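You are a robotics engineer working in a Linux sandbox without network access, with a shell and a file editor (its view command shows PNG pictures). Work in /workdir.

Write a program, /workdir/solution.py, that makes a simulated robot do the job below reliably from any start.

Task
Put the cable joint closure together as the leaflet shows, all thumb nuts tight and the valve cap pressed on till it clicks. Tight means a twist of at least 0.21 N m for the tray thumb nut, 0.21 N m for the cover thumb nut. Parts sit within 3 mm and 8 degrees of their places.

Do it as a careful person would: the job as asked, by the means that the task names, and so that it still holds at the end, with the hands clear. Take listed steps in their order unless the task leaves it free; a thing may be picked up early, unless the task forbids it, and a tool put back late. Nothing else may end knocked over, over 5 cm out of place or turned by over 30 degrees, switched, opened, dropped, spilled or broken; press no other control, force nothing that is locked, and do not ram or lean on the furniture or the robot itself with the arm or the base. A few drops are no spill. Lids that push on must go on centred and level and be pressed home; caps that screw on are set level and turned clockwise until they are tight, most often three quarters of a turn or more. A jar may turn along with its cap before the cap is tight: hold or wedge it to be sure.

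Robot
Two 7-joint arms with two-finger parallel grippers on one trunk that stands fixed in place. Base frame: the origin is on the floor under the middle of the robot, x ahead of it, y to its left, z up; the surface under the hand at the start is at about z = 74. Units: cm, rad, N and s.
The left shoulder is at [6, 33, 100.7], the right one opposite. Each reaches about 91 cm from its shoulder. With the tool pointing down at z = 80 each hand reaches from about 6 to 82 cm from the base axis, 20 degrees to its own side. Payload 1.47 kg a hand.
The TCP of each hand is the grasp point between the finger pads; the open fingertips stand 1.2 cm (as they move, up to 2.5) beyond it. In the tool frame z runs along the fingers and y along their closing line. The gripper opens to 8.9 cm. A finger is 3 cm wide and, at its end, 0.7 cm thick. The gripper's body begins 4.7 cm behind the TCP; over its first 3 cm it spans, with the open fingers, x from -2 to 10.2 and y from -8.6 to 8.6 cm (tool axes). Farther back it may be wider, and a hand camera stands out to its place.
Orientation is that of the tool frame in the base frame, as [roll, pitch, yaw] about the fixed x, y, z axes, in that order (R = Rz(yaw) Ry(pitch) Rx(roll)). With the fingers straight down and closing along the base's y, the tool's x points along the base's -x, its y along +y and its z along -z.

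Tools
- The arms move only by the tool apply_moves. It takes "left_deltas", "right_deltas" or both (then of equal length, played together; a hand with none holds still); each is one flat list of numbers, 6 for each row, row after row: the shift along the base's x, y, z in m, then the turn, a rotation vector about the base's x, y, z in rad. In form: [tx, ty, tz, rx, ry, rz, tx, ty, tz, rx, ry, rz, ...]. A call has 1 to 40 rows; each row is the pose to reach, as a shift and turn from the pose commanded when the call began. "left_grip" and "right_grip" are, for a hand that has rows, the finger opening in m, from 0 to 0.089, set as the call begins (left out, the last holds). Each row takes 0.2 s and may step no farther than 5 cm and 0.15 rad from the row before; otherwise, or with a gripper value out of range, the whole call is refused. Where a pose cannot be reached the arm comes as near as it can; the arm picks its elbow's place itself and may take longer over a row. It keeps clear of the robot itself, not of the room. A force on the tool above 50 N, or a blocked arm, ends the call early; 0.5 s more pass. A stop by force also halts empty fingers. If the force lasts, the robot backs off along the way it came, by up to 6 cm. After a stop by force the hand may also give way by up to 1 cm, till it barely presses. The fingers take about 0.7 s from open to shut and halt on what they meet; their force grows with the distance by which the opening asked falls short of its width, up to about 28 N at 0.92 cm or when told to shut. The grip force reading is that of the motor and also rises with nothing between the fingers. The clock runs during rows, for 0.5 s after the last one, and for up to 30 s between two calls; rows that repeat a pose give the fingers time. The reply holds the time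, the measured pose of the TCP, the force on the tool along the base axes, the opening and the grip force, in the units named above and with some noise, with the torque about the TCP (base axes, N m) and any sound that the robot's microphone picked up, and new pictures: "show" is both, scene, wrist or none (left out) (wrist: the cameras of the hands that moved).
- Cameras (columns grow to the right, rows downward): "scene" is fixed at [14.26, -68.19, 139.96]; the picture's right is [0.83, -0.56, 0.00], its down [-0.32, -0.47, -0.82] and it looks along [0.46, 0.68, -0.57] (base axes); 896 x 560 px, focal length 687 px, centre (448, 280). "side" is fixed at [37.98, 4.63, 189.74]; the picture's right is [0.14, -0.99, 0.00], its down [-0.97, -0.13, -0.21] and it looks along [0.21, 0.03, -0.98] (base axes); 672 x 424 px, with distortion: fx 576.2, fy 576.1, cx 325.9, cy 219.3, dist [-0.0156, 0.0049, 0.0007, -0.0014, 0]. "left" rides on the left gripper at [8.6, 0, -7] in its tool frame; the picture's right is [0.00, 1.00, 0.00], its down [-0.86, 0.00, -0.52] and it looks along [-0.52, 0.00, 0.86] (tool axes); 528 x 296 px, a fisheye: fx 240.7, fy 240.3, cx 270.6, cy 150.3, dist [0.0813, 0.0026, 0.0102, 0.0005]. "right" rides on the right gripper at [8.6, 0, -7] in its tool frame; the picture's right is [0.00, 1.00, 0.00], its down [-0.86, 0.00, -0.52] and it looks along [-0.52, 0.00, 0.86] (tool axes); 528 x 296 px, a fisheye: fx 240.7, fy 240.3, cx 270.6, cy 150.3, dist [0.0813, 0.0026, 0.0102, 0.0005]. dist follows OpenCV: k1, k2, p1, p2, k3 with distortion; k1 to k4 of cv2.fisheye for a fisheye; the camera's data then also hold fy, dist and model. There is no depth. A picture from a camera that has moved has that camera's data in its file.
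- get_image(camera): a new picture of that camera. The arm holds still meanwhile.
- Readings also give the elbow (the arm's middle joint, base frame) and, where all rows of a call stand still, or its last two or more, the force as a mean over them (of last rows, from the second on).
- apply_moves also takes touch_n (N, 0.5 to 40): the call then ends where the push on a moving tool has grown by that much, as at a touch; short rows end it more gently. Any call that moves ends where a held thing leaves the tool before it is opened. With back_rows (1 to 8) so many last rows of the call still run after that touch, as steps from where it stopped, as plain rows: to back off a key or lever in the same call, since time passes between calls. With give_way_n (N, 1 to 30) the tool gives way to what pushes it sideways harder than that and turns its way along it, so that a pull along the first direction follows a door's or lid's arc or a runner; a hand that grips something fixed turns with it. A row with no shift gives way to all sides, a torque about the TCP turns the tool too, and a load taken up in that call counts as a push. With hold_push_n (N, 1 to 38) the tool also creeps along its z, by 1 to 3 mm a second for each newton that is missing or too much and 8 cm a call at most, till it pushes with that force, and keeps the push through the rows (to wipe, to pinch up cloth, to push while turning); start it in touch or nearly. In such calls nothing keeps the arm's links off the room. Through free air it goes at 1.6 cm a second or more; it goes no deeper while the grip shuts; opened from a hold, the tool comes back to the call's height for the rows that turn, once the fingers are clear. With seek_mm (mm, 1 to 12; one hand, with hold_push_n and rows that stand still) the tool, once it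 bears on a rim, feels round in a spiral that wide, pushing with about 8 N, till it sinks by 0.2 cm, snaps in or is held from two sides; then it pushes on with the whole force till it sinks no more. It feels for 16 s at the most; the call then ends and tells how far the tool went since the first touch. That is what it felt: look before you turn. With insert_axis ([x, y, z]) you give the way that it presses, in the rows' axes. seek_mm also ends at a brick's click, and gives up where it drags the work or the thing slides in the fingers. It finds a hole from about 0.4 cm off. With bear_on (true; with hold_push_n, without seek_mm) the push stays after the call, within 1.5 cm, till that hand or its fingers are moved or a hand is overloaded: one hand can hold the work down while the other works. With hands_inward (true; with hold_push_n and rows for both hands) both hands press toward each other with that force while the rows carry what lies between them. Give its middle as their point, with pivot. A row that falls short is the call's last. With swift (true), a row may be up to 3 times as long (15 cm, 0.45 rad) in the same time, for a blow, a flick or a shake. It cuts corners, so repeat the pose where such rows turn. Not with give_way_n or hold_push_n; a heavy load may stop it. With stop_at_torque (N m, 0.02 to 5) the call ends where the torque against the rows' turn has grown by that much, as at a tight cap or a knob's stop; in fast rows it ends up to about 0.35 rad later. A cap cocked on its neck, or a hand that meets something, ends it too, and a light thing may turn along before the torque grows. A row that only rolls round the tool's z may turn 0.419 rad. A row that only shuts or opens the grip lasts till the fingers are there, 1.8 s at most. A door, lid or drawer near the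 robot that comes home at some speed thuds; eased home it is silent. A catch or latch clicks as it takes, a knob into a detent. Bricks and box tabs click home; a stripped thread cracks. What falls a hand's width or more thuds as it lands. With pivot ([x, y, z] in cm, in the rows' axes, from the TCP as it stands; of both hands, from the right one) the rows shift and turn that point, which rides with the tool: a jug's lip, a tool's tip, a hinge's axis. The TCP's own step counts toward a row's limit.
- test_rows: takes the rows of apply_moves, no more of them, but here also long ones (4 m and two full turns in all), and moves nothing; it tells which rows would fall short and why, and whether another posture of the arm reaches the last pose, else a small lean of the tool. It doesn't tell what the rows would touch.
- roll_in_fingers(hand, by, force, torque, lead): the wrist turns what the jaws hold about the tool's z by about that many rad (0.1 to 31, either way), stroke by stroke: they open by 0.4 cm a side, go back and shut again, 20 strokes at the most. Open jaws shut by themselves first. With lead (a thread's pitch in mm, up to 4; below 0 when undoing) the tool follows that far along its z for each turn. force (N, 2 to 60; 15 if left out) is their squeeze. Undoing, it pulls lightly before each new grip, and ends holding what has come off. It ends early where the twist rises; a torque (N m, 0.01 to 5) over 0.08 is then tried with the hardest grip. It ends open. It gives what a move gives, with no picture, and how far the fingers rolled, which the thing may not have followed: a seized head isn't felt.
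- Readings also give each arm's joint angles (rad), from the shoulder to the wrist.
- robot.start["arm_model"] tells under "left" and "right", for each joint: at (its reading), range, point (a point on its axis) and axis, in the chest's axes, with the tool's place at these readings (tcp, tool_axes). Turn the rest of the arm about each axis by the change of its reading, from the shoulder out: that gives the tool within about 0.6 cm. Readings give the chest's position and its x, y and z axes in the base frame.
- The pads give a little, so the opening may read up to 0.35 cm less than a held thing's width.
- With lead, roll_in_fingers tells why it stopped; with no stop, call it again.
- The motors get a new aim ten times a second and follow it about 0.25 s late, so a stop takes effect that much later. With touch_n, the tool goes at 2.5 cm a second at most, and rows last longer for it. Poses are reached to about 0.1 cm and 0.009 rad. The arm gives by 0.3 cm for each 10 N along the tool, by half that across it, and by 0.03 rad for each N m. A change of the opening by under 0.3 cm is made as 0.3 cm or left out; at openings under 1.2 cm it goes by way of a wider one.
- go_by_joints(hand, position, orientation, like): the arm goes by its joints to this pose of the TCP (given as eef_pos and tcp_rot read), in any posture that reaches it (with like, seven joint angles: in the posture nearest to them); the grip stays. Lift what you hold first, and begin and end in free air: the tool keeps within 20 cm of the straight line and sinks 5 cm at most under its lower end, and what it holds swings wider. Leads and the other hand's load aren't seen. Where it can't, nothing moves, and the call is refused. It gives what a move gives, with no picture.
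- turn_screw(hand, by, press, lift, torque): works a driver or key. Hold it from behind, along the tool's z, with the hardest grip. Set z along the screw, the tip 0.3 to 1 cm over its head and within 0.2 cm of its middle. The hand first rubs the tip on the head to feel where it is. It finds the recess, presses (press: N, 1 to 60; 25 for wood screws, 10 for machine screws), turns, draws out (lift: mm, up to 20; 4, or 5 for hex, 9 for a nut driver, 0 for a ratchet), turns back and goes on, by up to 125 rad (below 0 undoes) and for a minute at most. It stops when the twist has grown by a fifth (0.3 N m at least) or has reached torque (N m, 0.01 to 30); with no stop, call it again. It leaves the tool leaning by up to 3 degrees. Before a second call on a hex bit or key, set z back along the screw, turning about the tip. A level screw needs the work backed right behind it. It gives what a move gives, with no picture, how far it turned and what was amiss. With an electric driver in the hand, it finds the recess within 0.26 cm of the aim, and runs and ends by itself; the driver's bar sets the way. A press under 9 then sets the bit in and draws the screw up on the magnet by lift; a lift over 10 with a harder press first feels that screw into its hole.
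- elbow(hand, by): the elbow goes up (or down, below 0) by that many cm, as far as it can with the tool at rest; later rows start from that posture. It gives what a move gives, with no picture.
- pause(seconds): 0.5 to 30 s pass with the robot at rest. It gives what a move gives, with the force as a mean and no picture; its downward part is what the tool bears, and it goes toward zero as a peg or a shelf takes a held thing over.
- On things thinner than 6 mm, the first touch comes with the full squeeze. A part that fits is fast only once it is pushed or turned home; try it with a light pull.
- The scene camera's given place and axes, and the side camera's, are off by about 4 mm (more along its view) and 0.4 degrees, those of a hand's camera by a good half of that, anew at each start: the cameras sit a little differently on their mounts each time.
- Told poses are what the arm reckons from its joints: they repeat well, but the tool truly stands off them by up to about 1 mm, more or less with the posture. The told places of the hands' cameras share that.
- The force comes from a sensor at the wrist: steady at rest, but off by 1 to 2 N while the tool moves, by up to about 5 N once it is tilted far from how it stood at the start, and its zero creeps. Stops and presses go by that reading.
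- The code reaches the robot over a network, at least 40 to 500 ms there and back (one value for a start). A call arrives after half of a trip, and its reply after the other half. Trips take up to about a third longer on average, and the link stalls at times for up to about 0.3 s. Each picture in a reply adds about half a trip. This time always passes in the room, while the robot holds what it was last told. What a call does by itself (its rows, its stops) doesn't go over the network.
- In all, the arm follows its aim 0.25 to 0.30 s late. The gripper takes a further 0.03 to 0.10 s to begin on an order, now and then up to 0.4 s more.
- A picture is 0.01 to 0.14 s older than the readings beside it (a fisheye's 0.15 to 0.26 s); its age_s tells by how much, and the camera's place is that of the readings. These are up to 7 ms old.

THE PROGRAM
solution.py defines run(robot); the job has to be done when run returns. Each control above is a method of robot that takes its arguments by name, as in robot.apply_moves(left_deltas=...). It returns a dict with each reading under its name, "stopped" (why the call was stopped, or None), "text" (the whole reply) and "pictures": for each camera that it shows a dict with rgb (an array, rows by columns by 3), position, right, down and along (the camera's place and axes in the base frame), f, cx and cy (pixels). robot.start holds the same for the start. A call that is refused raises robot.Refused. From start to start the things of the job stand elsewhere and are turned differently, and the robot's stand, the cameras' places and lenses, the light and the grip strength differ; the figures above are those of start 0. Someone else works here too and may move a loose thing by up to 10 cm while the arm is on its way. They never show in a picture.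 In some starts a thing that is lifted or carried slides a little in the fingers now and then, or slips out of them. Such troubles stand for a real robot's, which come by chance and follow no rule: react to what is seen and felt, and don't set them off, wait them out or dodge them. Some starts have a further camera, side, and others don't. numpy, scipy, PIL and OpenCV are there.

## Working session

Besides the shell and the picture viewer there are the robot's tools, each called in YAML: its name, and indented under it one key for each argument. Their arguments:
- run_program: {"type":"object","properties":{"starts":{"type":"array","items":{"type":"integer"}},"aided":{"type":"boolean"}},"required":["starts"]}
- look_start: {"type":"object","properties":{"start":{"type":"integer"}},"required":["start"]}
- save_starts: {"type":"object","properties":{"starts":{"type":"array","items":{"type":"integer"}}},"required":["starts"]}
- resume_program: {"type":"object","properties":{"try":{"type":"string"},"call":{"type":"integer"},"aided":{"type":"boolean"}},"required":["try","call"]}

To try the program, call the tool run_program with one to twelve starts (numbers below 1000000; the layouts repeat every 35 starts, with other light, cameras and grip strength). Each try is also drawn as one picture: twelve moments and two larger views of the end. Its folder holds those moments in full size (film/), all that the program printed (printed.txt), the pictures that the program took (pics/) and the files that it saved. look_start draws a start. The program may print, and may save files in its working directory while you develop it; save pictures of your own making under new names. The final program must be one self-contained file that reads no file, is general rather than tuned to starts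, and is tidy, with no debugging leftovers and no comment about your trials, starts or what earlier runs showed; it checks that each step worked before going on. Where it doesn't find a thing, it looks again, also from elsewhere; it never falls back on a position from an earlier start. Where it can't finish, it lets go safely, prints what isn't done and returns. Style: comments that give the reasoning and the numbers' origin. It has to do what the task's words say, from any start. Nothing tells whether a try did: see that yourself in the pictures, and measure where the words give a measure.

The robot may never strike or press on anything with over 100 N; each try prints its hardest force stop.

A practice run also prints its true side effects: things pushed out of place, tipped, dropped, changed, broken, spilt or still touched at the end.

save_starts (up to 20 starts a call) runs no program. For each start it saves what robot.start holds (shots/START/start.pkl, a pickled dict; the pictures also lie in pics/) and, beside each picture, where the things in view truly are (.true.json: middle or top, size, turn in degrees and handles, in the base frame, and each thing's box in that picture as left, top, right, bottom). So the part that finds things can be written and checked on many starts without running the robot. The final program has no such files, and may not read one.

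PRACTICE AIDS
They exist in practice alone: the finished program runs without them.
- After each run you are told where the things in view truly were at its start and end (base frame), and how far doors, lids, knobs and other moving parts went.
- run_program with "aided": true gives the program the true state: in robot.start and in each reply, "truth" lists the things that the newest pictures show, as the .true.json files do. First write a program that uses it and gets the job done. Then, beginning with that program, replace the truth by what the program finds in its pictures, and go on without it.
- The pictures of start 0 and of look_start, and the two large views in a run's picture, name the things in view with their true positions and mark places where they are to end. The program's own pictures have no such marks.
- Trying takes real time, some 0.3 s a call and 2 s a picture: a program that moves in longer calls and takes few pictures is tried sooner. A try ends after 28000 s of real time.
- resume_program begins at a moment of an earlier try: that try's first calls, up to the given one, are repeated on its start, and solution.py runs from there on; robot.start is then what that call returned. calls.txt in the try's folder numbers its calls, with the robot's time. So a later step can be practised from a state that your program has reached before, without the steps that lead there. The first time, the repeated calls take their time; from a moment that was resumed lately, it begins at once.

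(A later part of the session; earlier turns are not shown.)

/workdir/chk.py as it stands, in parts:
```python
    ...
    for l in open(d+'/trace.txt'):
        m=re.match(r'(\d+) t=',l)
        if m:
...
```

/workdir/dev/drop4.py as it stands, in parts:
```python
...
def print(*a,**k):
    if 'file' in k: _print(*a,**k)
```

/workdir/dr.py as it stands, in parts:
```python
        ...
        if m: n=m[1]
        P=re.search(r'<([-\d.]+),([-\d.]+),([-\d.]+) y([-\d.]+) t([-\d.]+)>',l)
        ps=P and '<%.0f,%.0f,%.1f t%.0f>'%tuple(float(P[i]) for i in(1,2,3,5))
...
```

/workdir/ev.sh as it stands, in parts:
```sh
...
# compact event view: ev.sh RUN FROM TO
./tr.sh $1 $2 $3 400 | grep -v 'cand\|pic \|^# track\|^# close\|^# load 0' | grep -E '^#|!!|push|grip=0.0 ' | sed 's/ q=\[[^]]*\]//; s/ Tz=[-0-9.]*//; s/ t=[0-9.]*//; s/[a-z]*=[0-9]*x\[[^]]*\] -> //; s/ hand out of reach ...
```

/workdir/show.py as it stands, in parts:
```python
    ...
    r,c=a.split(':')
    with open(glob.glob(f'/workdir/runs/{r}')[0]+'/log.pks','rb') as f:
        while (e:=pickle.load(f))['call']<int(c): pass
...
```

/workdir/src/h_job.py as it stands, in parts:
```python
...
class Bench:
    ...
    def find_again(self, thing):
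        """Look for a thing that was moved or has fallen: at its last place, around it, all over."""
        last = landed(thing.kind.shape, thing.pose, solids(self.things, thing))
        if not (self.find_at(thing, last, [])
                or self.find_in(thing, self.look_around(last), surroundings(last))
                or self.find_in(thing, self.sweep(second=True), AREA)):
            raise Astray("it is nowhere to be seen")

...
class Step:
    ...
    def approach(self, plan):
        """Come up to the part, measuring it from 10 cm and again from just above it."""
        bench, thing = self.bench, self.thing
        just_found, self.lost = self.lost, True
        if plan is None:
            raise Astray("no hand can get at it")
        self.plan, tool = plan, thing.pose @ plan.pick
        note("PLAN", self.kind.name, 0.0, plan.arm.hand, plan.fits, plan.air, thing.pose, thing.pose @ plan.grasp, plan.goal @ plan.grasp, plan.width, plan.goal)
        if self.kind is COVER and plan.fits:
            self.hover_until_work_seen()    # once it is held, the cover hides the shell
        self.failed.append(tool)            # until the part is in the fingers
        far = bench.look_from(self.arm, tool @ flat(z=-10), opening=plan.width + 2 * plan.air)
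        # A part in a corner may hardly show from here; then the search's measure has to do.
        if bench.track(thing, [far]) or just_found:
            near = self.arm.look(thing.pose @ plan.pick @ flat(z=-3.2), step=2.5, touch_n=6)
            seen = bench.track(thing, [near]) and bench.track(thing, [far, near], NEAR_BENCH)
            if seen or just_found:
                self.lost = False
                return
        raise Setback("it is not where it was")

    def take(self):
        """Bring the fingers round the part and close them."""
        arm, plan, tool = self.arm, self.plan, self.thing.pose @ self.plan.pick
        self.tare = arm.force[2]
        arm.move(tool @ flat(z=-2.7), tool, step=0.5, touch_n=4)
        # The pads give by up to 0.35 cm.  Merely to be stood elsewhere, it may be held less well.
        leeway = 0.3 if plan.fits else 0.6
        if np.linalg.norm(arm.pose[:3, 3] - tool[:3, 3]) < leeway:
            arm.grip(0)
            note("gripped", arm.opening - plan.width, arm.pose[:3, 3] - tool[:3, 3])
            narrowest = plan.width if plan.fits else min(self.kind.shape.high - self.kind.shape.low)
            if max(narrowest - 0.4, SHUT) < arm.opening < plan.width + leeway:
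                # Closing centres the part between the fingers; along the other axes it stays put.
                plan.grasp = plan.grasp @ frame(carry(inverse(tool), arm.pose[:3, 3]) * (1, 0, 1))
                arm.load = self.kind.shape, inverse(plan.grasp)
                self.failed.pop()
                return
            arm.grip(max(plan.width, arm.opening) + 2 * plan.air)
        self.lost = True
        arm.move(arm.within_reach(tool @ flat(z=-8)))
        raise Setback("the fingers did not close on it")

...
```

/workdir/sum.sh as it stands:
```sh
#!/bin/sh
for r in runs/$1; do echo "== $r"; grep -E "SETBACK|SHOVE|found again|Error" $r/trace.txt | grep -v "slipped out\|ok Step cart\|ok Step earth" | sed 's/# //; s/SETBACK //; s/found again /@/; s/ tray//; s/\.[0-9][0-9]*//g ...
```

run_program:
  starts: [420,421,422,423,424,425,426,427,428,430,431,432]
  aided: true

```text
start 420: the program ran to its end; ended at 756 s after 181 calls; force stops 0; side effects: none; picture: runs/038_start420/film.png
truly, at the start (base frame, cm): closure shell middle [58.8, 13.0, 77.7], turned -89.0 degrees; cable seal middle [39.9, 24.2, 75.7], turned 11.0 degrees; blanking seal middle [73.6, -10.0, 75.7], turned 50.0 degrees; blanking seal middle [72.3, 18.6, 75.7], turned 164.0 degrees; cable seal middle [70.8, 9.1, 75.7], turned -159.0 degrees; desiccant cartridge middle [39.1, 1.0, 76.3], turned -39.0 degrees; earth link middle [75.1, -40.1, 76.0], turned -135.0 degrees; splice tray middle [56.0, -19.4, 74.5], turned -7.0 degrees; splice tray middle [72.6, -18.8, 74.5], turned -4.0 degrees; splice tray middle [62.3, -35.9, 74.5], turned -178.0 degrees; splice tray middle [58.5, -10.5, 74.5], turned 1.0 degrees; tray lid middle [83.2, -27.8, 75.2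], turned 6.0 degrees; closure cover middle [56.2, 45.1, 76.1], turned -6.0 degrees; tray thumb nut middle [84.2, 36.2, 74.8], turned 105.0 degrees; cover thumb nut middle [46.6, 12.6, 74.8], turned -43.0 degrees; cover thumb nut middle [79.6, 42.0, 74.8], turned -49.0 degrees
truly, at the end (base frame, cm): closure shell middle [58.7, 11.9, 77.7], turned -89.0 degrees; cable seal middle [39.9, 24.2, 75.7], turned 11.0 degrees; blanking seal middle [73.6, -10.0, 75.7], turned 50.0 degrees; blanking seal middle [61.2, 23.4, 76.5], turned 91.0 degrees; cable seal middle [70.8, 9.1, 75.7], turned -159.0 degrees; desiccant cartridge middle [39.1, 1.0, 76.3], turned -39.0 degrees; earth link middle [75.1, -40.1, 76.0], turned -135.0 degrees; splice tray middle [56.0, -19.4, 74.5], turned -7.0 degrees; splice tray middle [72.6, -18.8, 74.5], turned -4.0 degrees; splice tray middle [62.3, -35.9, 74.5], turned -178.0 degrees; splice tray middle [58.5, -10.5, 74.5], turned 1.0 degrees; tray lid middle [83.2, -27.8, 75.2], turned 6.0 degrees; closure cover middle [56.2, 45.1, 76.1], turned -6.0 degrees; tray thumb nut middle [84.2, 36.2, 74.8], turned 105.0 degrees; cover thumb nut middle [46.6, 12.6, 74.8], turned -43.0 degrees; cover thumb nut middle [79.6, 42.0, 74.8], turned -49.0 degrees

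start 421: the program ran to its end; ended at 1798 s after 423 calls; force stops 0; side effects: none; picture: runs/038_start421/film.png
truly, at the start (base frame, cm): closure shell middle [56.0, -4.0, 77.7], turned -90.0 degrees; cable seal middle [70.5, -15.1, 75.7], turned -48.0 degrees; blanking seal middle [72.1, 0.0, 75.7], turned -81.0 degrees; blanking seal middle [66.1, -24.2, 75.7], turned 46.0 degrees; cable seal middle [44.5, 4.0, 75.7], turned -171.0 degrees; desiccant cartridge middle [49.5, -49.2, 76.3], turned -20.0 degrees; earth link middle [67.2, -1.4, 76.0], turned -162.0 degrees; splice tray middle [37.7, -37.2, 74.5], turned 4.0 degrees; splice tray middle [67.0, -32.2, 74.5], turned 8.0 degrees; splice tray middle [69.9, -52.3, 74.5], turned 172.0 degrees; splice tray middle [39.2, -17.9, 74.5], turned 171.0 degrees; tray lid middle [74.5, -41.6, 75.2], turned -2.0 degrees; closure cover middle [58.6, 33.7, 76.1], turned 11.0 degrees; tray thumb nut middle [69.8, 13.9, 74.8], turned -11.0 degrees; cover thumb nut middle [44.3, 12.7, 74.8], turned 141.0 degrees; cover thumb nut middle [35.5, 7.4, 74.8], turned -21.0 degrees
truly, at the end (base frame, cm): closure shell middle [56.0, -4.0, 77.7], turned -90.0 degrees; cable seal middle [53.7, -0.8, 76.5], turned -126.0 degrees; blanking seal middle [72.1, 0.0, 75.7], turned -81.0 degrees; blanking seal middle [58.4, 9.0, 78.1], turned -90.0 degrees; cable seal middle [44.5, 4.0, 75.7], turned -171.0 degrees; desiccant cartridge middle [49.5, -49.2, 76.3], turned -20.0 degrees; earth link middle [67.2, -1.4, 76.0], turned -162.0 degrees; splice tray middle [37.7, -37.2, 74.5], turned 4.0 degrees; splice tray middle [67.0, -32.2, 74.5], turned 8.0 degrees; splice tray middle [69.9, -52.3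, 74.5], turned 172.0 degrees; splice tray middle [39.2, -17.9, 74.5], turned 171.0 degrees; tray lid middle [74.5, -41.6, 75.2], turned -2.0 degrees; closure cover middle [58.6, 33.7, 76.1], turned 11.0 degrees; tray thumb nut middle [69.8, 13.9, 74.8], turned -11.0 degrees; cover thumb nut middle [44.3, 12.7, 74.8], turned 141.0 degrees; cover thumb nut middle [35.5, 7.4, 74.8], turned -21.0 degrees

start 422: the program ran to its end; ended at 2254 s after 531 calls; force stops 0; side effects: none; picture: runs/038_start422/film.png
truly, at the start (base frame, cm): closure shell middle [55.9, -4.4, 77.7], turned -90.0 degrees; cable seal middle [57.8, 18.3, 75.7], turned -178.0 degrees; blanking seal middle [70.0, 9.0, 75.7], turned 157.0 degrees; blanking seal middle [64.9, 13.0, 75.7], turned -105.0 degrees; cable seal middle [33.3, 5.3, 75.7], turned 145.0 degrees; desiccant cartridge middle [62.4, -27.4, 76.3], turned -69.0 degrees; earth link middle [68.4, -18.6, 76.0], turned 153.0 degrees; splice tray middle [53.5, -37.7, 74.5], turned 25.0 degrees; splice tray middle [70.5, -34.0, 74.5], turned -2.0 degrees; splice tray middle [39.3, -48.1, 74.5], turned -109.0 degrees; splice tray middle [49.4, -25.6, 74.5], turned 13.0 degrees; tray lid middle [79.5, -43.1, 75.2], turned -8.0 degrees; closure cover middle [64.0, 30.8, 76.1], turned -6.0 degrees; tray thumb nut middle [72.5, -9.0, 74.8], turned -163.0 degrees; cover thumb nut middle [40.1, -5.9, 74.8], turned 162.0 degrees; cover thumb nut middle [67.9, 2.4, 74.8], turned 78.0 degrees
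truly, at the end (base frame, cm): closure shell middle [56.1, -3.7, 77.7], turned -90.0 degrees; cable seal middle [53.9, 9.3, 78.1], turned -90.0 degrees; blanking seal middle [58.5, 9.3, 78.1], turned -90.0 degrees; blanking seal middle [53.3, -15.1, 76.5], turned -91.0 degrees; cable seal middle [58.4, -16.7, 78.1], turned 90.0 degrees; desiccant cartridge middle [62.4, -27.4, 76.3], turned -69.0 degrees; earth link middle [68.4, -18.6, 76.0], turned 153.0 degrees; splice tray middle [53.5, -37.7, 74.5], turned 25.0 degrees; splice tray middle [70.5, -34.0, 74.5], turned -2.0 degrees; splice tray middle [39.3, -48.1, 74.5], turned -109.0 degrees; splice tray middle [49.4, -25.6, 74.5], turned 13.0 degrees; tray lid middle [79.5, -43.1, 75.2], turned -8.0 degrees; closure cover middle [64.0, 30.8, 76.1], turned -6.0 degrees; tray thumb nut middle [72.5, -9.0, 74.8], turned -163.0 degrees; cover thumb nut middle [40.1, -5.9, 74.8], turned 162.0 degrees; cover thumb nut middle [67.9, 2.4, 74.8], turned 78.0 degrees

start 423: the program ran to its end; ended at 1788 s after 510 calls; force stops 0; side effects: none; picture: runs/038_start423/film.png
truly, at the start (base frame, cm): closure shell middle [56.0, 6.0, 77.7], turned -90.0 degrees; cable seal middle [35.4, 23.6, 75.7], turned 54.0 degrees; blanking seal middle [86.3, -19.8, 75.7], turned -15.0 degrees; blanking seal middle [43.2, 2.1, 75.7], turned -86.0 degrees; cable seal middle [40.7, 17.7, 75.7], turned 126.0 degrees; desiccant cartridge middle [49.9, -11.5, 76.3], turned 123.0 degrees; earth link middle [55.4, -16.8, 76.0], turned 10.0 degrees; splice tray middle [42.9, -23.8, 74.5], turned -5.0 degrees; splice tray middle [71.2, -23.9, 74.5], turned -6.0 degrees; splice tray middle [45.2, -38.3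, 74.5], turned 21.0 degrees; splice tray middle [38.5, -8.3, 74.5], turned 122.0 degrees; tray lid middle [70.4, -37.6, 75.2], turned 21.0 degrees; closure cover middle [61.5, 39.5, 76.1], turned 0.0 degrees; tray thumb nut middle [71.5, 20.6, 74.8], turned -136.0 degrees; cover thumb nut middle [39.0, 31.0, 74.8], turned -22.0 degrees; cover thumb nut middle [68.6, 11.5, 74.8], turned 40.0 degrees
truly, at the end (base frame, cm): closure shell middle [55.3, 8.2, 77.7], turned -93.0 degrees; cable seal middle [57.0, -4.8, 78.1], turned -93.0 degrees; blanking seal middle [52.4, -4.7, 78.1], turned 87.0 degrees; blanking seal middle [58.3, 21.1, 78.1], turned 87.0 degrees; cable seal middle [53.7, 21.3, 78.1], turned -93.0 degrees; desiccant cartridge middle [53.1, 18.1, 75.8], turned -155.0 degrees; earth link middle [55.4, -16.8, 76.0], turned 10.0 degrees; splice tray middle [42.9, -23.8, 74.5], turned -5.0 degrees; splice tray middle [71.2, -23.9, 74.5], turned -6.0 degrees; splice tray middle [45.2, -38.3, 74.5], turned 21.0 degrees; splice tray middle [38.5, -8.3, 74.5], turned 122.0 degrees; tray lid middle [70.4, -37.6, 75.2], turned 21.0 degrees; closure cover middle [61.5, 39.5, 76.1], turned 0.0 degrees; tray thumb nut middle [71.5, 20.6, 74.8], turned -136.0 degrees; cover thumb nut middle [39.0, 31.0, 74.8], turned -22.0 degrees; cover thumb nut middle [68.6, 11.5, 74.8], turned 40.0 degrees

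start 424: the program ran to its end; ended at 2087 s after 572 calls; force stops 0; side effects: none; picture: runs/038_start424/film.png
truly, at the start (base frame, cm): closure shell middle [56.0, 6.0, 77.7], turned -90.0 degrees; cable seal middle [71.9, 12.2, 75.7], turned 153.0 degrees; blanking seal middle [68.3, 5.1, 75.7], turned -11.0 degrees; blanking seal middle [31.7, -2.1, 75.7], turned 156.0 degrees; cable seal middle [42.2, 14.1, 75.7], turned -23.0 degrees; desiccant cartridge middle [63.9, -24.0, 76.3], turned 36.0 degrees; earth link middle [68.1, -12.6, 76.0], turned -35.0 degrees; splice tray middle [53.5, -24.0, 74.5], turned 2.0 degrees; splice tray middle [75.3, -23.6, 74.5], turned 172.0 degrees; splice tray middle [44.7, -36.0, 74.5], turned -116.0 degrees; splice tray middle [56.7, -13.7, 74.5], turned -1.0 degrees; tray lid middle [63.2, -36.9, 75.2], turned 4.0 degrees; closure cover middle [61.4, 35.2, 76.1], turned 5.0 degrees; tray thumb nut middle [83.7, 33.3, 74.8], turned -178.0 degrees; cover thumb nut middle [41.5, 0.7, 74.8], turned 141.0 degrees; cover thumb nut middle [73.3, -1.5, 74.8], turned -58.0 degrees
truly, at the end (base frame, cm): closure shell middle [56.1, 6.1, 77.7], turned -90.0 degrees; cable seal middle [58.4, -6.9, 78.1], turned 90.0 degrees; blanking seal middle [53.8, -6.9, 78.1], turned 90.0 degrees; blanking seal middle [58.5, 19.0, 78.1], turned 90.0 degrees; cable seal middle [53.8, 19.0, 78.1], turned 90.0 degrees; desiccant cartridge middle [56.1, 15.9, 77.1], turned -113.0 degrees; earth link middle [31.6, 3.8, 76.0], turned -30.0 degrees; splice tray middle [53.5, -24.0, 74.5], turned 2.0 degrees; splice tray middle [75.3, -23.6, 74.5], turned 172.0 degrees; splice tray middle [44.7, -36.0, 74.5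], turned -116.0 degrees; splice tray middle [56.7, -13.7, 74.5], turned -1.0 degrees; tray lid middle [63.2, -36.9, 75.2], turned 4.0 degrees; closure cover middle [61.4, 35.2, 76.1], turned 5.0 degrees; tray thumb nut middle [83.7, 33.3, 74.8], turned -178.0 degrees; cover thumb nut middle [41.5, 0.7, 74.8], turned 141.0 degrees; cover thumb nut middle [73.3, -1.5, 74.8], turned -58.0 degrees

start 425: the program ran to its end; ended at 1184 s after 308 calls; force stops 0; side effects: none; picture: runs/038_start425/film.png
truly, at the start (base frame, cm): closure shell middle [56.8, 14.3, 77.7], turned -91.0 degrees; cable seal middle [67.6, 41.0, 75.7], turned -142.0 degrees; blanking seal middle [38.8, 16.0, 75.7], turned 157.0 degrees; blanking seal middle [69.1, 15.2, 75.7], turned 46.0 degrees; cable seal middle [77.8, 28.5, 75.7], turned -170.0 degrees; desiccant cartridge middle [86.7, -33.5, 76.3], turned 108.0 degrees; earth link middle [67.9, -13.2, 76.0], turned -56.0 degrees; splice tray middle [39.0, 4.5, 74.5], turned -74.0 degrees; splice tray middle [59.5, -38.1, 74.5], turned -165.0 degrees; splice tray middle [54.6, -28.1, 74.5], turned -6.0 degrees; splice tray middle [31.5, -16.4, 74.5], turned -7.0 degrees; tray lid middle [71.8, -26.0, 75.2], turned 10.0 degrees; closure cover middle [42.6, 44.6, 76.1], turned -167.0 degrees; tray thumb nut middle [85.0, 38.5, 74.8], turned 64.0 degrees; cover thumb nut middle [41.7, 22.2, 74.8], turned -114.0 degrees; cover thumb nut middle [31.6, 22.7, 74.8], turned -47.0 degrees
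truly, at the end (base frame, cm): closure shell middle [56.8, 14.3, 77.7], turned -91.0 degrees; cable seal middle [54.8, 27.3, 78.1], turned -92.0 degrees; blanking seal middle [59.4, 27.2, 78.1], turned -91.0 degrees; blanking seal middle [54.2, 1.3, 78.1], turned 88.0 degrees; cable seal middle [58.8, 1.3, 78.1], turned -92.0 degrees; desiccant cartridge middle [57.1, 24.0, 77.1], turned -2.0 degrees; earth link middle [56.6, 4.4, 76.8], turned -92.0 degrees; splice tray middle [39.0, 4.5, 74.5], turned -74.0 degrees; splice tray middle [59.5, -38.1, 74.5], turned -165.0 degrees; splice tray middle [54.6, -28.1, 74.5], turned -6.0 degrees; splice tray middle [31.5, -16.4, 74.5], turned -7.0 degrees; tray lid middle [71.8, -26.0, 75.2], turned 10.0 degrees; closure cover middle [42.6, 44.6, 76.1], turned -167.0 degrees; tray thumb nut middle [85.0, 38.5, 74.8], turned 64.0 degrees; cover thumb nut middle [41.7, 22.2, 74.8], turned -114.0 degrees; cover thumb nut middle [31.6, 22.7, 74.8], turned -47.0 degrees

start 426: the program ran to its end; ended at 250 s after 47 calls; force stops 0; side effects: none; picture: runs/038_start426/film.png
truly, at the start (base frame, cm): closure shell middle [56.0, 6.0, 77.7], turned -90.0 degrees; cable seal middle [68.0, 15.4, 75.7], turned -28.0 degrees; blanking seal middle [68.0, 9.5, 75.7], turned 177.0 degrees; blanking seal middle [57.1, 25.1, 75.7], turned 56.0 degrees; cable seal middle [52.3, 30.2, 75.7], turned -171.0 degrees; desiccant cartridge middle [76.4, -30.7, 76.3], turned -80.0 degrees; earth link middle [69.6, -11.1, 76.0], turned -147.0 degrees; splice tray middle [42.4, -20.8, 74.5], turned 1.0 degrees; splice tray middle [63.3, -22.3, 74.5], turned -17.0 degrees; splice tray middle [44.8, -40.2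, 74.5], turned 5.0 degrees; splice tray middle [38.5, -7.3, 74.5], turned -68.0 degrees; tray lid middle [62.6, -34.8, 75.2], turned -7.0 degrees; closure cover middle [70.7, 41.7, 76.1], turned 4.0 degrees; tray thumb nut middle [68.7, 23.4, 74.8], turned -139.0 degrees; cover thumb nut middle [42.4, 8.1, 74.8], turned 84.0 degrees; cover thumb nut middle [33.9, 6.8, 74.8], turned 167.0 degrees
truly, at the end (base frame, cm): closure shell middle [56.0, 6.0, 77.7], turned -90.0 degrees; cable seal middle [68.0, 15.4, 75.7], turned -28.0 degrees; blanking seal middle [68.0, 9.5, 75.7], turned 177.0 degrees; blanking seal middle [53.0, 16.0, 75.8], turned -93.0 degrees; cable seal middle [52.3, 30.2, 75.7], turned -171.0 degrees; desiccant cartridge middle [76.4, -30.7, 76.3], turned -80.0 degrees; earth link middle [69.6, -11.1, 76.0], turned -147.0 degrees; splice tray middle [42.4, -20.8, 74.5], turned 1.0 degrees; splice tray middle [63.3, -22.3, 74.5], turned -17.0 degrees; splice tray middle [44.8, -40.2, 74.5], turned 5.0 degrees; splice tray middle [38.5, -7.3, 74.5], turned -68.0 degrees; tray lid middle [62.6, -34.8, 75.2], turned -7.0 degrees; closure cover middle [70.7, 41.7, 76.1], turned 4.0 degrees; tray thumb nut middle [68.7, 23.4, 74.8], turned -139.0 degrees; cover thumb nut middle [42.4, 8.1, 74.8], turned 84.0 degrees; cover thumb nut middle [33.9, 6.8, 74.8], turned 167.0 degrees

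start 427: the program ran to its end; ended at 1562 s after 418 calls; force stops 0; side effects: none; picture: runs/038_start427/film.png
truly, at the start (base frame, cm): closure shell middle [54.7, -11.8, 77.7], turned -85.0 degrees; cable seal middle [36.3, 1.7, 75.7], turned -56.0 degrees; blanking seal middle [74.3, -16.3, 75.7], turned -108.0 degrees; blanking seal middle [67.3, 0.2, 75.7], turned 166.0 degrees; cable seal middle [68.3, -13.6, 75.7], turned 114.0 degrees; desiccant cartridge middle [32.4, -15.8, 76.3], turned -5.0 degrees; earth link middle [69.9, -26.4, 76.0], turned -52.0 degrees; splice tray middle [43.7, -41.7, 74.5], turned -14.0 degrees; splice tray middle [76.7, -36.9, 74.5], turned -3.0 degrees; splice tray middle [52.2, -52.4, 74.5], turned 8.0 degrees; splice tray middle [56.3, -32.0, 74.5], turned -3.0 degrees; tray lid middle [74.0, -49.5, 75.2], turned -11.0 degrees; closure cover middle [54.5, 26.6, 76.1], turned -21.0 degrees; tray thumb nut middle [74.1, 13.8, 74.8], turned 85.0 degrees; cover thumb nut middle [66.4, 10.8, 74.8], turned 5.0 degrees; cover thumb nut middle [48.2, 10.0, 74.8], turned -24.0 degrees
truly, at the end (base frame, cm): closure shell middle [54.8, -11.7, 77.7], turned -85.0 degrees; cable seal middle [34.4, -5.0, 75.7], turned -60.0 degrees; blanking seal middle [74.3, -16.3, 75.7], turned -108.0 degrees; blanking seal middle [56.0, 1.4, 78.1], turned 95.0 degrees; cable seal middle [51.3, 1.1, 78.1], turned -85.0 degrees; desiccant cartridge middle [32.4, -15.8, 76.3], turned -5.0 degrees; earth link middle [69.9, -26.4, 76.0], turned -52.0 degrees; splice tray middle [43.7, -41.7, 74.5], turned -14.0 degrees; splice tray middle [76.7, -36.9, 74.5], turned -3.0 degrees; splice tray middle [52.2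, -52.4, 74.5], turned 8.0 degrees; splice tray middle [56.3, -32.0, 74.5], turned -3.0 degrees; tray lid middle [74.0, -49.5, 75.2], turned -11.0 degrees; closure cover middle [54.5, 26.6, 76.1], turned -21.0 degrees; tray thumb nut middle [74.1, 13.8, 74.8], turned 85.0 degrees; cover thumb nut middle [66.4, 10.8, 74.8], turned 5.0 degrees; cover thumb nut middle [48.2, 10.0, 74.8], turned -24.0 degrees

start 428: the program ran to its end; ended at 1020 s after 243 calls; force stops 0; side effects: none; picture: runs/038_start428/film.png
truly, at the start (base frame, cm): closure shell middle [57.1, 11.9, 77.7], turned -90.0 degrees; cable seal middle [43.1, 16.3, 75.7], turned 72.0 degrees; blanking seal middle [66.1, -8.6, 75.7], turned 153.0 degrees; blanking seal middle [38.3, -6.2, 75.7], turned -88.0 degrees; cable seal middle [65.7, 46.3, 75.7], turned 104.0 degrees; desiccant cartridge middle [72.7, 7.1, 76.3], turned 13.0 degrees; earth link middle [54.8, -38.7, 76.0], turned -19.0 degrees; splice tray middle [55.6, -19.3, 74.5], turned -9.0 degrees; splice tray middle [82.4, -18.1, 74.5], turned 17.0 degrees; splice tray middle [50.9, -30.2, 74.5], turned -11.0 degrees; splice tray middle [54.1, -8.2, 74.5], turned -7.0 degrees; tray lid middle [73.3, -31.3, 75.2], turned 0.0 degrees; closure cover middle [45.1, 45.2, 76.1], turned -6.0 degrees; tray thumb nut middle [61.2, 32.3, 74.8], turned 98.0 degrees; cover thumb nut middle [86.4, 40.3, 74.8], turned 135.0 degrees; cover thumb nut middle [42.9, 22.1, 74.8], turned 75.0 degrees
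truly, at the end (base frame, cm): closure shell middle [57.1, 11.9, 77.7], turned -90.0 degrees; cable seal middle [54.9, 24.9, 78.1], turned -90.0 degrees; blanking seal middle [66.1, -8.6, 75.7], turned 153.0 degrees; blanking seal middle [59.5, 24.8, 78.1], turned 90.0 degrees; cable seal middle [57.9, 9.6, 76.6], turned 79.0 degrees; desiccant cartridge middle [72.7, 7.1, 76.3], turned 13.0 degrees; earth link middle [54.8, -38.7, 76.0], turned -19.0 degrees; splice tray middle [55.6, -19.3, 74.5], turned -9.0 degrees; splice tray middle [82.4, -18.1, 74.5], turned 17.0 degrees; splice tray middle [50.9, -30.2, 74.5], turned -11.0 degrees; splice tray middle [54.1, -8.2, 74.5], turned -7.0 degrees; tray lid middle [73.3, -31.3, 75.2], turned 0.0 degrees; closure cover middle [45.1, 45.2, 76.1], turned -6.0 degrees; tray thumb nut middle [61.2, 32.3, 74.8], turned 98.0 degrees; cover thumb nut middle [86.4, 40.3, 74.8], turned 135.0 degrees; cover thumb nut middle [42.9, 22.1, 74.8], turned 75.0 degrees

start 430: the program ran to its end; ended at 815 s after 197 calls; force stops 0; side effects: none; picture: runs/038_start430/film.png
truly, at the start (base frame, cm): closure shell middle [55.6, -9.1, 77.7], turned -91.0 degrees; cable seal middle [34.9, 8.3, 75.7], turned -119.0 degrees; blanking seal middle [70.5, -14.8, 75.7], turned 148.0 degrees; blanking seal middle [65.3, -26.7, 75.7], turned -115.0 degrees; cable seal middle [68.2, -3.8, 75.7], turned -171.0 degrees; desiccant cartridge middle [73.1, -54.4, 76.3], turned 12.0 degrees; earth link middle [40.3, -18.3, 76.0], turned 113.0 degrees; splice tray middle [53.8, -39.7, 74.5], turned -12.0 degrees; splice tray middle [71.5, -39.6, 74.5], turned -4.0 degrees; splice tray middle [50.1, -57.1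, 74.5], turned -122.0 degrees; splice tray middle [54.3, -29.8, 74.5], turned 7.0 degrees; tray lid middle [71.7, -47.6, 75.2], turned 2.0 degrees; closure cover middle [69.7, 28.5, 76.1], turned 8.0 degrees; tray thumb nut middle [70.3, 9.1, 74.8], turned 121.0 degrees; cover thumb nut middle [41.5, -4.4, 74.8], turned -9.0 degrees; cover thumb nut middle [44.0, 18.6, 74.8], turned -122.0 degrees
truly, at the end (base frame, cm): closure shell middle [44.7, 32.1, 79.2], turned -85.0 degrees; cable seal middle [34.9, 8.3, 75.7], turned -119.0 degrees; blanking seal middle [70.5, -14.8, 75.7], turned 148.0 degrees; blanking seal middle [41.7, 41.0, 76.3], turned -175.0 degrees; cable seal middle [68.2, -3.8, 75.7], turned -171.0 degrees; desiccant cartridge middle [73.1, -54.4, 76.3], turned 12.0 degrees; earth link middle [40.3, -18.3, 76.0], turned 113.0 degrees; splice tray middle [53.8, -39.7, 74.5], turned -12.0 degrees; splice tray middle [71.5, -39.6, 74.5], turned -4.0 degrees; splice tray middle [50.1, -57.1, 74.5], turned -122.0 degrees; splice tray middle [54.3, -29.8, 74.5], turned 7.0 degrees; tray lid middle [71.7, -47.6, 75.2], turned 2.0 degrees; closure cover middle [69.7, 28.5, 76.1], turned 8.0 degrees; tray thumb nut middle [70.3, 9.1, 74.8], turned 121.0 degrees; cover thumb nut middle [41.5, -4.4, 74.8], turned -9.0 degrees; cover thumb nut middle [46.7, 24.9, 74.9], turned -152.0 degrees

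start 431: the program ran to its end; ended at 1123 s after 248 calls; force stops 0; side effects: none; picture: runs/038_start431/film.png
truly, at the start (base frame, cm): closure shell middle [61.0, -9.0, 77.7], turned -90.0 degrees; cable seal middle [69.6, 17.3, 75.7], turned -166.0 degrees; blanking seal middle [47.8, -23.5, 75.7], turned 57.0 degrees; blanking seal middle [74.5, -16.3, 75.7], turned 168.0 degrees; cable seal middle [64.5, 9.0, 75.7], turned 91.0 degrees; desiccant cartridge middle [75.3, -7.3, 76.3], turned -94.0 degrees; earth link middle [65.1, -59.9, 76.0], turned 125.0 degrees; splice tray middle [58.5, -39.0, 74.5], turned 2.0 degrees; splice tray middle [74.3, -39.3, 74.5], turned -3.0 degrees; splice tray middle [47.3, -53.5, 74.5], turned 65.0 degrees; splice tray middle [63.9, -29.2, 74.5], turned -160.0 degrees; tray lid middle [75.6, -48.0, 75.2], turned 1.0 degrees; closure cover middle [47.8, 24.4, 76.1], turned 161.0 degrees; tray thumb nut middle [70.9, 11.8, 74.8], turned -86.0 degrees; cover thumb nut middle [47.0, -0.9, 74.8], turned -108.0 degrees; cover thumb nut middle [84.5, 18.8, 74.8], turned 3.0 degrees
truly, at the end (base frame, cm): closure shell middle [61.4, -8.6, 77.7], turned -90.0 degrees; cable seal middle [59.0, 4.4, 78.1], turned 90.0 degrees; blanking seal middle [63.6, 4.4, 78.1], turned -89.0 degrees; blanking seal middle [74.5, -16.3, 75.7], turned 168.0 degrees; cable seal middle [61.3, -20.0, 76.5], turned 92.0 degrees; desiccant cartridge middle [75.3, -7.3, 76.3], turned -94.0 degrees; earth link middle [65.1, -59.9, 76.0], turned 125.0 degrees; splice tray middle [58.5, -39.0, 74.5], turned 2.0 degrees; splice tray middle [74.3, -39.3, 74.5], turned -3.0 degrees; splice tray middle [47.3, -53.5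, 74.5], turned 65.0 degrees; splice tray middle [63.9, -29.2, 74.5], turned -160.0 degrees; tray lid middle [75.6, -48.0, 75.2], turned 1.0 degrees; closure cover middle [47.8, 24.4, 76.1], turned 161.0 degrees; tray thumb nut middle [70.9, 11.8, 74.8], turned -86.0 degrees; cover thumb nut middle [47.0, -0.9, 74.8], turned -108.0 degrees; cover thumb nut middle [84.5, 18.8, 74.8], turned 3.0 degrees

start 432: the program ran to its end; ended at 789 s after 220 calls; force stops 0; side effects: none; picture: runs/038_start432/film.png
truly, at the start (base frame, cm): closure shell middle [56.0, -4.0, 77.7], turned -90.0 degrees; cable seal middle [43.3, 20.8, 75.7], turned -168.0 degrees; blanking seal middle [34.2, -5.7, 75.7], turned 167.0 degrees; blanking seal middle [85.7, -32.9, 75.7], turned 159.0 degrees; cable seal middle [63.2, 21.4, 75.7], turned 95.0 degrees; desiccant cartridge middle [79.6, -50.5, 76.3], turned 81.0 degrees; earth link middle [69.5, 1.9, 76.0], turned -107.0 degrees; splice tray middle [54.3, -37.1, 74.5], turned -1.0 degrees; splice tray middle [72.7, -32.2, 74.5], turned -8.0 degrees; splice tray middle [56.0, -53.7, 74.5], turned 9.0 degrees; splice tray middle [46.6, -26.8, 74.5], turned 18.0 degrees; tray lid middle [71.0, -42.0, 75.2], turned 9.0 degrees; closure cover middle [58.4, 35.4, 76.1], turned -3.0 degrees; tray thumb nut middle [70.6, -16.4, 74.8], turned -120.0 degrees; cover thumb nut middle [43.8, 1.2, 74.8], turned -86.0 degrees; cover thumb nut middle [70.4, 10.0, 74.8], turned 36.0 degrees
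truly, at the end (base frame, cm): closure shell middle [56.0, -4.0, 77.7], turned -90.0 degrees; cable seal middle [58.3, -16.9, 78.1], turned 90.0 degrees; blanking seal middle [58.4, 9.1, 78.1], turned 90.0 degrees; blanking seal middle [53.6, -16.9, 78.1], turned 90.0 degrees; cable seal middle [53.7, 9.1, 78.1], turned -90.0 degrees; desiccant cartridge middle [58.3, 7.0, 76.7], turned 84.0 degrees; earth link middle [69.5, 1.9, 76.0], turned -107.0 degrees; splice tray middle [54.3, -37.1, 74.5], turned -1.0 degrees; splice tray middle [72.7, -32.2, 74.5], turned -8.0 degrees; splice tray middle [56.0, -53.7, 74.5], turned 9.0 degrees; splice tray middle [46.6, -26.8, 74.5], turned 18.0 degrees; tray lid middle [71.0, -42.0, 75.2], turned 9.0 degrees; closure cover middle [58.4, 35.4, 76.1], turned -3.0 degrees; tray thumb nut middle [70.6, -16.4, 74.8], turned -120.0 degrees; cover thumb nut middle [43.8, 1.2, 74.8], turned -86.0 degrees; cover thumb nut middle [70.4, 10.0, 74.8], turned 36.0 degrees
```

```bash
cd /workdir; for r in runs/038*; do echo "== $r"; grep -E "SETBACK|Error" $r/trace.txt | grep -v "slipped out" | sed 's/# //; s/SETBACK //; s/\.[0-9][0-9]*//g; s/RESULT //; s/Step //; s/blanking seal/R/; s/cable seal/G/; s/the fingers did not close on it/noclose/; s/no hand can get at it/NOHAND/; s/it is not where it was/moved/; s/it is nowhere to be seen/NOWHERE/; s/cartridge/C/; s/earth link/L/' | tr '\n' ';' | cut -c1-900; echo; done
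```

```text
== runs/038_start420
DROP R;R it is stuck;R noclose;R noclose;R noclose;R noclose;R noclose;R the right hand met something;R the left hand met something;R the right hand met something;R noclose;R the right hand met something;R the right hand met something;R noclose;FAILED R the blanking seal would not go to its place;

== runs/038_start421
DROP R;R noclose;ok R;DROP G;G NOWHERE;G the left arm fell short;G NOHAND;G the left arm fell short;G the left arm fell short;FAILED G the cable seal would not go to its place;

== runs/038_start422
DROP R;R it has slid in the fingers;ok R;DROP G;G the right arm fell short;G noclose;ok G;DROP G;G noclose;G noclose;G noclose;G noclose;G noclose;G noclose;G it has slid in the fingers;ok G;DROP R;R the right hand met something;R noclose;R noclose;R noclose;R the right hand met something;R the left hand met something;R the right hand met something;R noclose;R noclose;R the left hand met something;R noclose;R it is stuck;R moved;FAILED R the blanking seal would not go to its place;

== runs/038_start423
DROP R;ok R;DROP G;ok G;DROP G;G it is stuck;G noclose;G noclose;G noclose;G noclose;G noclose;G noclose;ok G;DROP R;R it is stuck;R it is stuck;R moved;R it is stuck;ok R;DROP C;C NOHAND;C NOHAND;C NOHAND;FAILED C the cartridge would not go to its place;

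== runs/038_start424
DROP R;R the left hand met something;ok R;DROP G;ok G;G moved;DROP G;ok G;DROP R;ok R;DROP C;ok C;DROP L;L it is stuck;L noclose;L noclose;L noclose;L noclose;L noclose;L noclose;L noclose;L it is stuck;FAILED L the earth link would not go to its place;

== runs/038_start425
DROP R;ok R;DROP G;ok G;DROP G;ok G;DROP R;ok R;DROP C;ok C;DROP L;ok L;

== runs/038_start426
DROP R;R NOHAND;R NOHAND;R NOHAND;FAILED R the blanking seal would not go to its place;

== runs/038_start427
DROP R;R noclose;ok R;DROP G;ok G;DROP G;FAILED G the cable seal would not go to its place;

== runs/038_start428
DROP R;ok R;DROP G;ok G;DROP G;G NOHAND;G NOHAND;G NOWHERE;FAILED G the cable seal would not go to its place;

== runs/038_start430
R moved;DROP R;R it is stuck;R it is stuck;R NOWHERE;R NOWHERE;FAILED R the blanking seal would not go to its place;

== runs/038_start431
DROP R;ok R;DROP G;ok G;DROP G;G NOWHERE;G noclose;G NOHAND;G NOHAND;FAILED G the cable seal would not go to its place;

== runs/038_start432
DROP R;ok R;DROP G;ok G;DROP G;ok G;R moved;DROP R;ok R;DROP C;C NOHAND;C NOHAND;C NOHAND;FAILED C the cartridge would not go to its place;
```

```bash
cd /workdir && cat > dev/rel.py <<'E'
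# events with poses in the shell's frame: rel.py RUN FROM TO
import re,sys,glob,numpy as np
r=glob.glob('/workdir/runs/'+sys.argv[1])[0]; a,b=map(int,sys.argv[2:4]); n=0; S=None
def loc(x,y,z):
    c,s=np.cos(S[3]),np.sin(S[3]); dx,dy=x-S[0],y-S[1]; return '%.1f,%.1f,%.1f'%(c*dx+s*dy,-s*dx+c*dy,z-74)
P=r'<([-\d.]+),([-\d.]+),([-\d.]+) y([-\d.]+) t([-\d.]+)>'
for l in open(r+'/trace.txt'):
    l=l.rstrip()
    if m:=re.match(r'(\d+) t=',l): n=int(m[1])
    if (l.startswith('# calib') or (l.startswith('# track shell') )) and (m:=re.search(P,l)): S=[*map(float,m.groups()[:3]),np.radians(float(m[4]))]
    if not a<=n<=b: continue
    if l.startswith('#'):
        if re.match(r'# (   cand|close|track|search|inhand|touch|pressed)',l): continue
        l=re.sub(P,lambda m:'<%s y%d t%d>'%(loc(*map(float,m.groups()[:3])),(float(m[4])-np.degrees(S[3])+180)%360-180,float(m[5])),l)
        print(l.replace(' 0.000','').replace('blanking ','').replace('cable ','')[:170])
    elif m:=re.search(r'p=\[([-\d.]+),([-\d.]+),([-\d.]+)\] F=(\S+) Tz=\S+ w=(\S+)',l):
        if ('!!' in l and 'elbow' not in l) or 'grip=0.0 ' in l or len(sys.argv)>4: print(n,loc(*map(float,m.groups()[:3])),m[4],m[5],l.split('!!')[1][:70] if '!!' in l else '')
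E
python3 dev/rel.py '038*420' 20 90; echo; python3 dev/rel.py '038*430' 38 100
```

```text
23 -5.6,13.6,3.9 [0.2,-0.3,0.0] 1.96 
# gripped -0.040 [-0.009,0.006,-0.06]
# load 0.300
# SETBACK DROP seal
28 -9.3,4.0,15.0 [0.3,-0.2,-0.1] 0.0 
# SETBACK seal it slipped out of the fingers
# found again seal <-9.9,2.7,2.7 y128 t30>
# PLAN seal left False 0.700 <-9.9,2.7,2.7 y128 t30> <-10.8,2.9,5.4 y90 t180> <20.9,-14.7,3.6 y0 t180> 4.645 <20.8,-15.6,0.8 y38 t30>
45 -11.4,3.0,5.7 [-0.3,5.2,2.8] 2.96 
# gripped -1.685 [0.096,0.545,0.206]
# load 4.600
# seated seal 0.248 [1.928,0.302,0.608] [-0.006,0.001,1.583]
# SETBACK seal it is stuck
# found again seal <-11.4,2.6,1.8 y179 t9>
# PLAN seal left False 0.700 <-11.4,2.6,1.8 y179 t9> <-11.9,2.1,5.0 y60 t179> <20.1,-16.4,3.3 y90 t179> 3.516 <20.3,-15.6,0.2 y-150 t9>
55 -12.0,2.1,7.8 [-0.1,-0.6,-0.6] 4.88  stopped in row 3 (left hand): touch
# SETBACK seal the fingers did not close on it
# found again seal <-11.4,2.7,1.8 y179 t9>
# PLAN seal left True 0.700 <-11.4,2.7,1.8 y179 t9> <-11.5,3.1,6.1 y89 t174> <-13.0,2.0,6.7 y89 t165> 2.000 <-13.0,2.3,2.4 y179 t0>
66 -11.6,2.9,8.2 [0.2,-0.1,-0.8] 3.36  stopped in row 5 (left hand): touch
# SETBACK seal the fingers did not close on it
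# found again seal <-11.4,2.7,1.8 y179 t9>
# PLAN seal left False 0.700 <-11.4,2.7,1.8 y179 t9> <-12.0,2.1,4.9 y60 t180> <20.1,-16.3,3.3 y90 t180> 3.536 <20.2,-15.5,0.2 y-150 t9>
78 -12.0,2.1,7.8 [-0.3,-0.4,-0.4] 4.96  stopped in row 3 (left hand): touch
# SETBACK seal the fingers did not close on it
# found again seal <-11.4,2.7,1.9 y179 t9>
# PLAN seal left True 0.700 <-11.4,2.7,1.9 y179 t9> <-11.5,3.4,6.1 y89 t155> <-13.0,2.4,6.7 y89 t165> 2.000 <-13.0,2.3,2.4 y179 t0>
89 -11.6,4.7,8.6 [0.2,0.1,0.7] 3.4  stopped in row 3 (left hand): touch
# SETBACK seal the fingers did not close on it

# found again seal <8.9,14.2,0.0 y152 t0>
# PLAN seal right False 0.700 <8.9,14.2,0.0 y152 t0> <8.9,14.2,4.0 y152 t180> <-6.9,-24.0,4.0 y-179 t180> 3.150 <-6.9,-24.0,0.0 y-179 t0>
43 8.9,14.2,4.0 [0.2,-0.4,2.0] 3.08 
# gripped -0.070 [0.023,0.051,0.045]
# load 0.200
46 -6.9,-24.0,4.0 [-0.6,-0.5,0.6] 3.08  stopped in row 26 (right hand): touch
# PLAN seal right True 0.700 <-6.9,-24.0,0.0 y-179 t0> <-6.9,-24.0,4.0 y90 t180> <-13.0,2.4,6.4 y89 t180> 2.000 <-13.0,2.4,2.4 y179 t0>
52 -7.0,-24.1,4.0 [-0.3,-0.2,-0.2] 1.96 
# gripped -0.040 [-0.017,0.058,-0.004]
# load 0.200
# SETBACK DROP seal
57 -8.9,2.0,15.0 [-0.6,-0.2,-0.2] 0.0 
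# SETBACK seal it slipped out of the fingers
# found again seal <-10.3,1.2,2.9 y143 t58>
# PLAN seal left False 0.700 <-10.3,1.2,2.9 y143 t58> <-11.1,2.5,5.1 y90 t180> <-7.8,-22.7,3.2 y30 t180> 4.601 <-8.4,-24.0,1.0 y83 t58>
70 -11.3,2.5,5.1 [-0.8,3.2,0.9] 4.4 
# gripped -0.201 [0.033,0.227,0.004]
# load 3.400
# seated seal 0.530 [2.496,-1.233,0.728] [-0.006,-0.003,1.067]
# SETBACK seal it is stuck
# PLAN seal left False 0.700 <-10.5,1.1,3.1 y143 t58> <-11.4,2.3,5.3 y90 t179> <-19.6,-1.1,3.2 y0 t179> 4.626 <-20.8,-1.9,1.0 y53 t58>
78 -11.4,2.3,5.4 [-0.8,0.3,2.5] 4.6 
# gripped -0.026 [0.0,0.011,0.051]
# load 4.000
# seated seal 0.548 [2.311,-1.391,0.49] [-0.007,0.006,1.481]
# SETBACK seal it is stuck
# PLAN seal left False 0.700 <-10.7,0.9,2.9 y138 t58> <-11.4,2.2,5.2 y90 t179> <-7.6,-23.2,3.2 y30 t179> 4.528 <-8.3,-24.5,1.0 y78 t58>
86 -11.5,2.3,5.2 [-0.6,1.0,-0.1] 4.44 
# gripped -0.088 [0.024,0.003,0.045]
# load 4.100
88 -11.5,2.4,5.2 [-0.9,-0.4,-1.5] 4.44  stopped in row 1 (left hand): the held thing left the tool
# SETBACK seal it slipped out of the fingers
```

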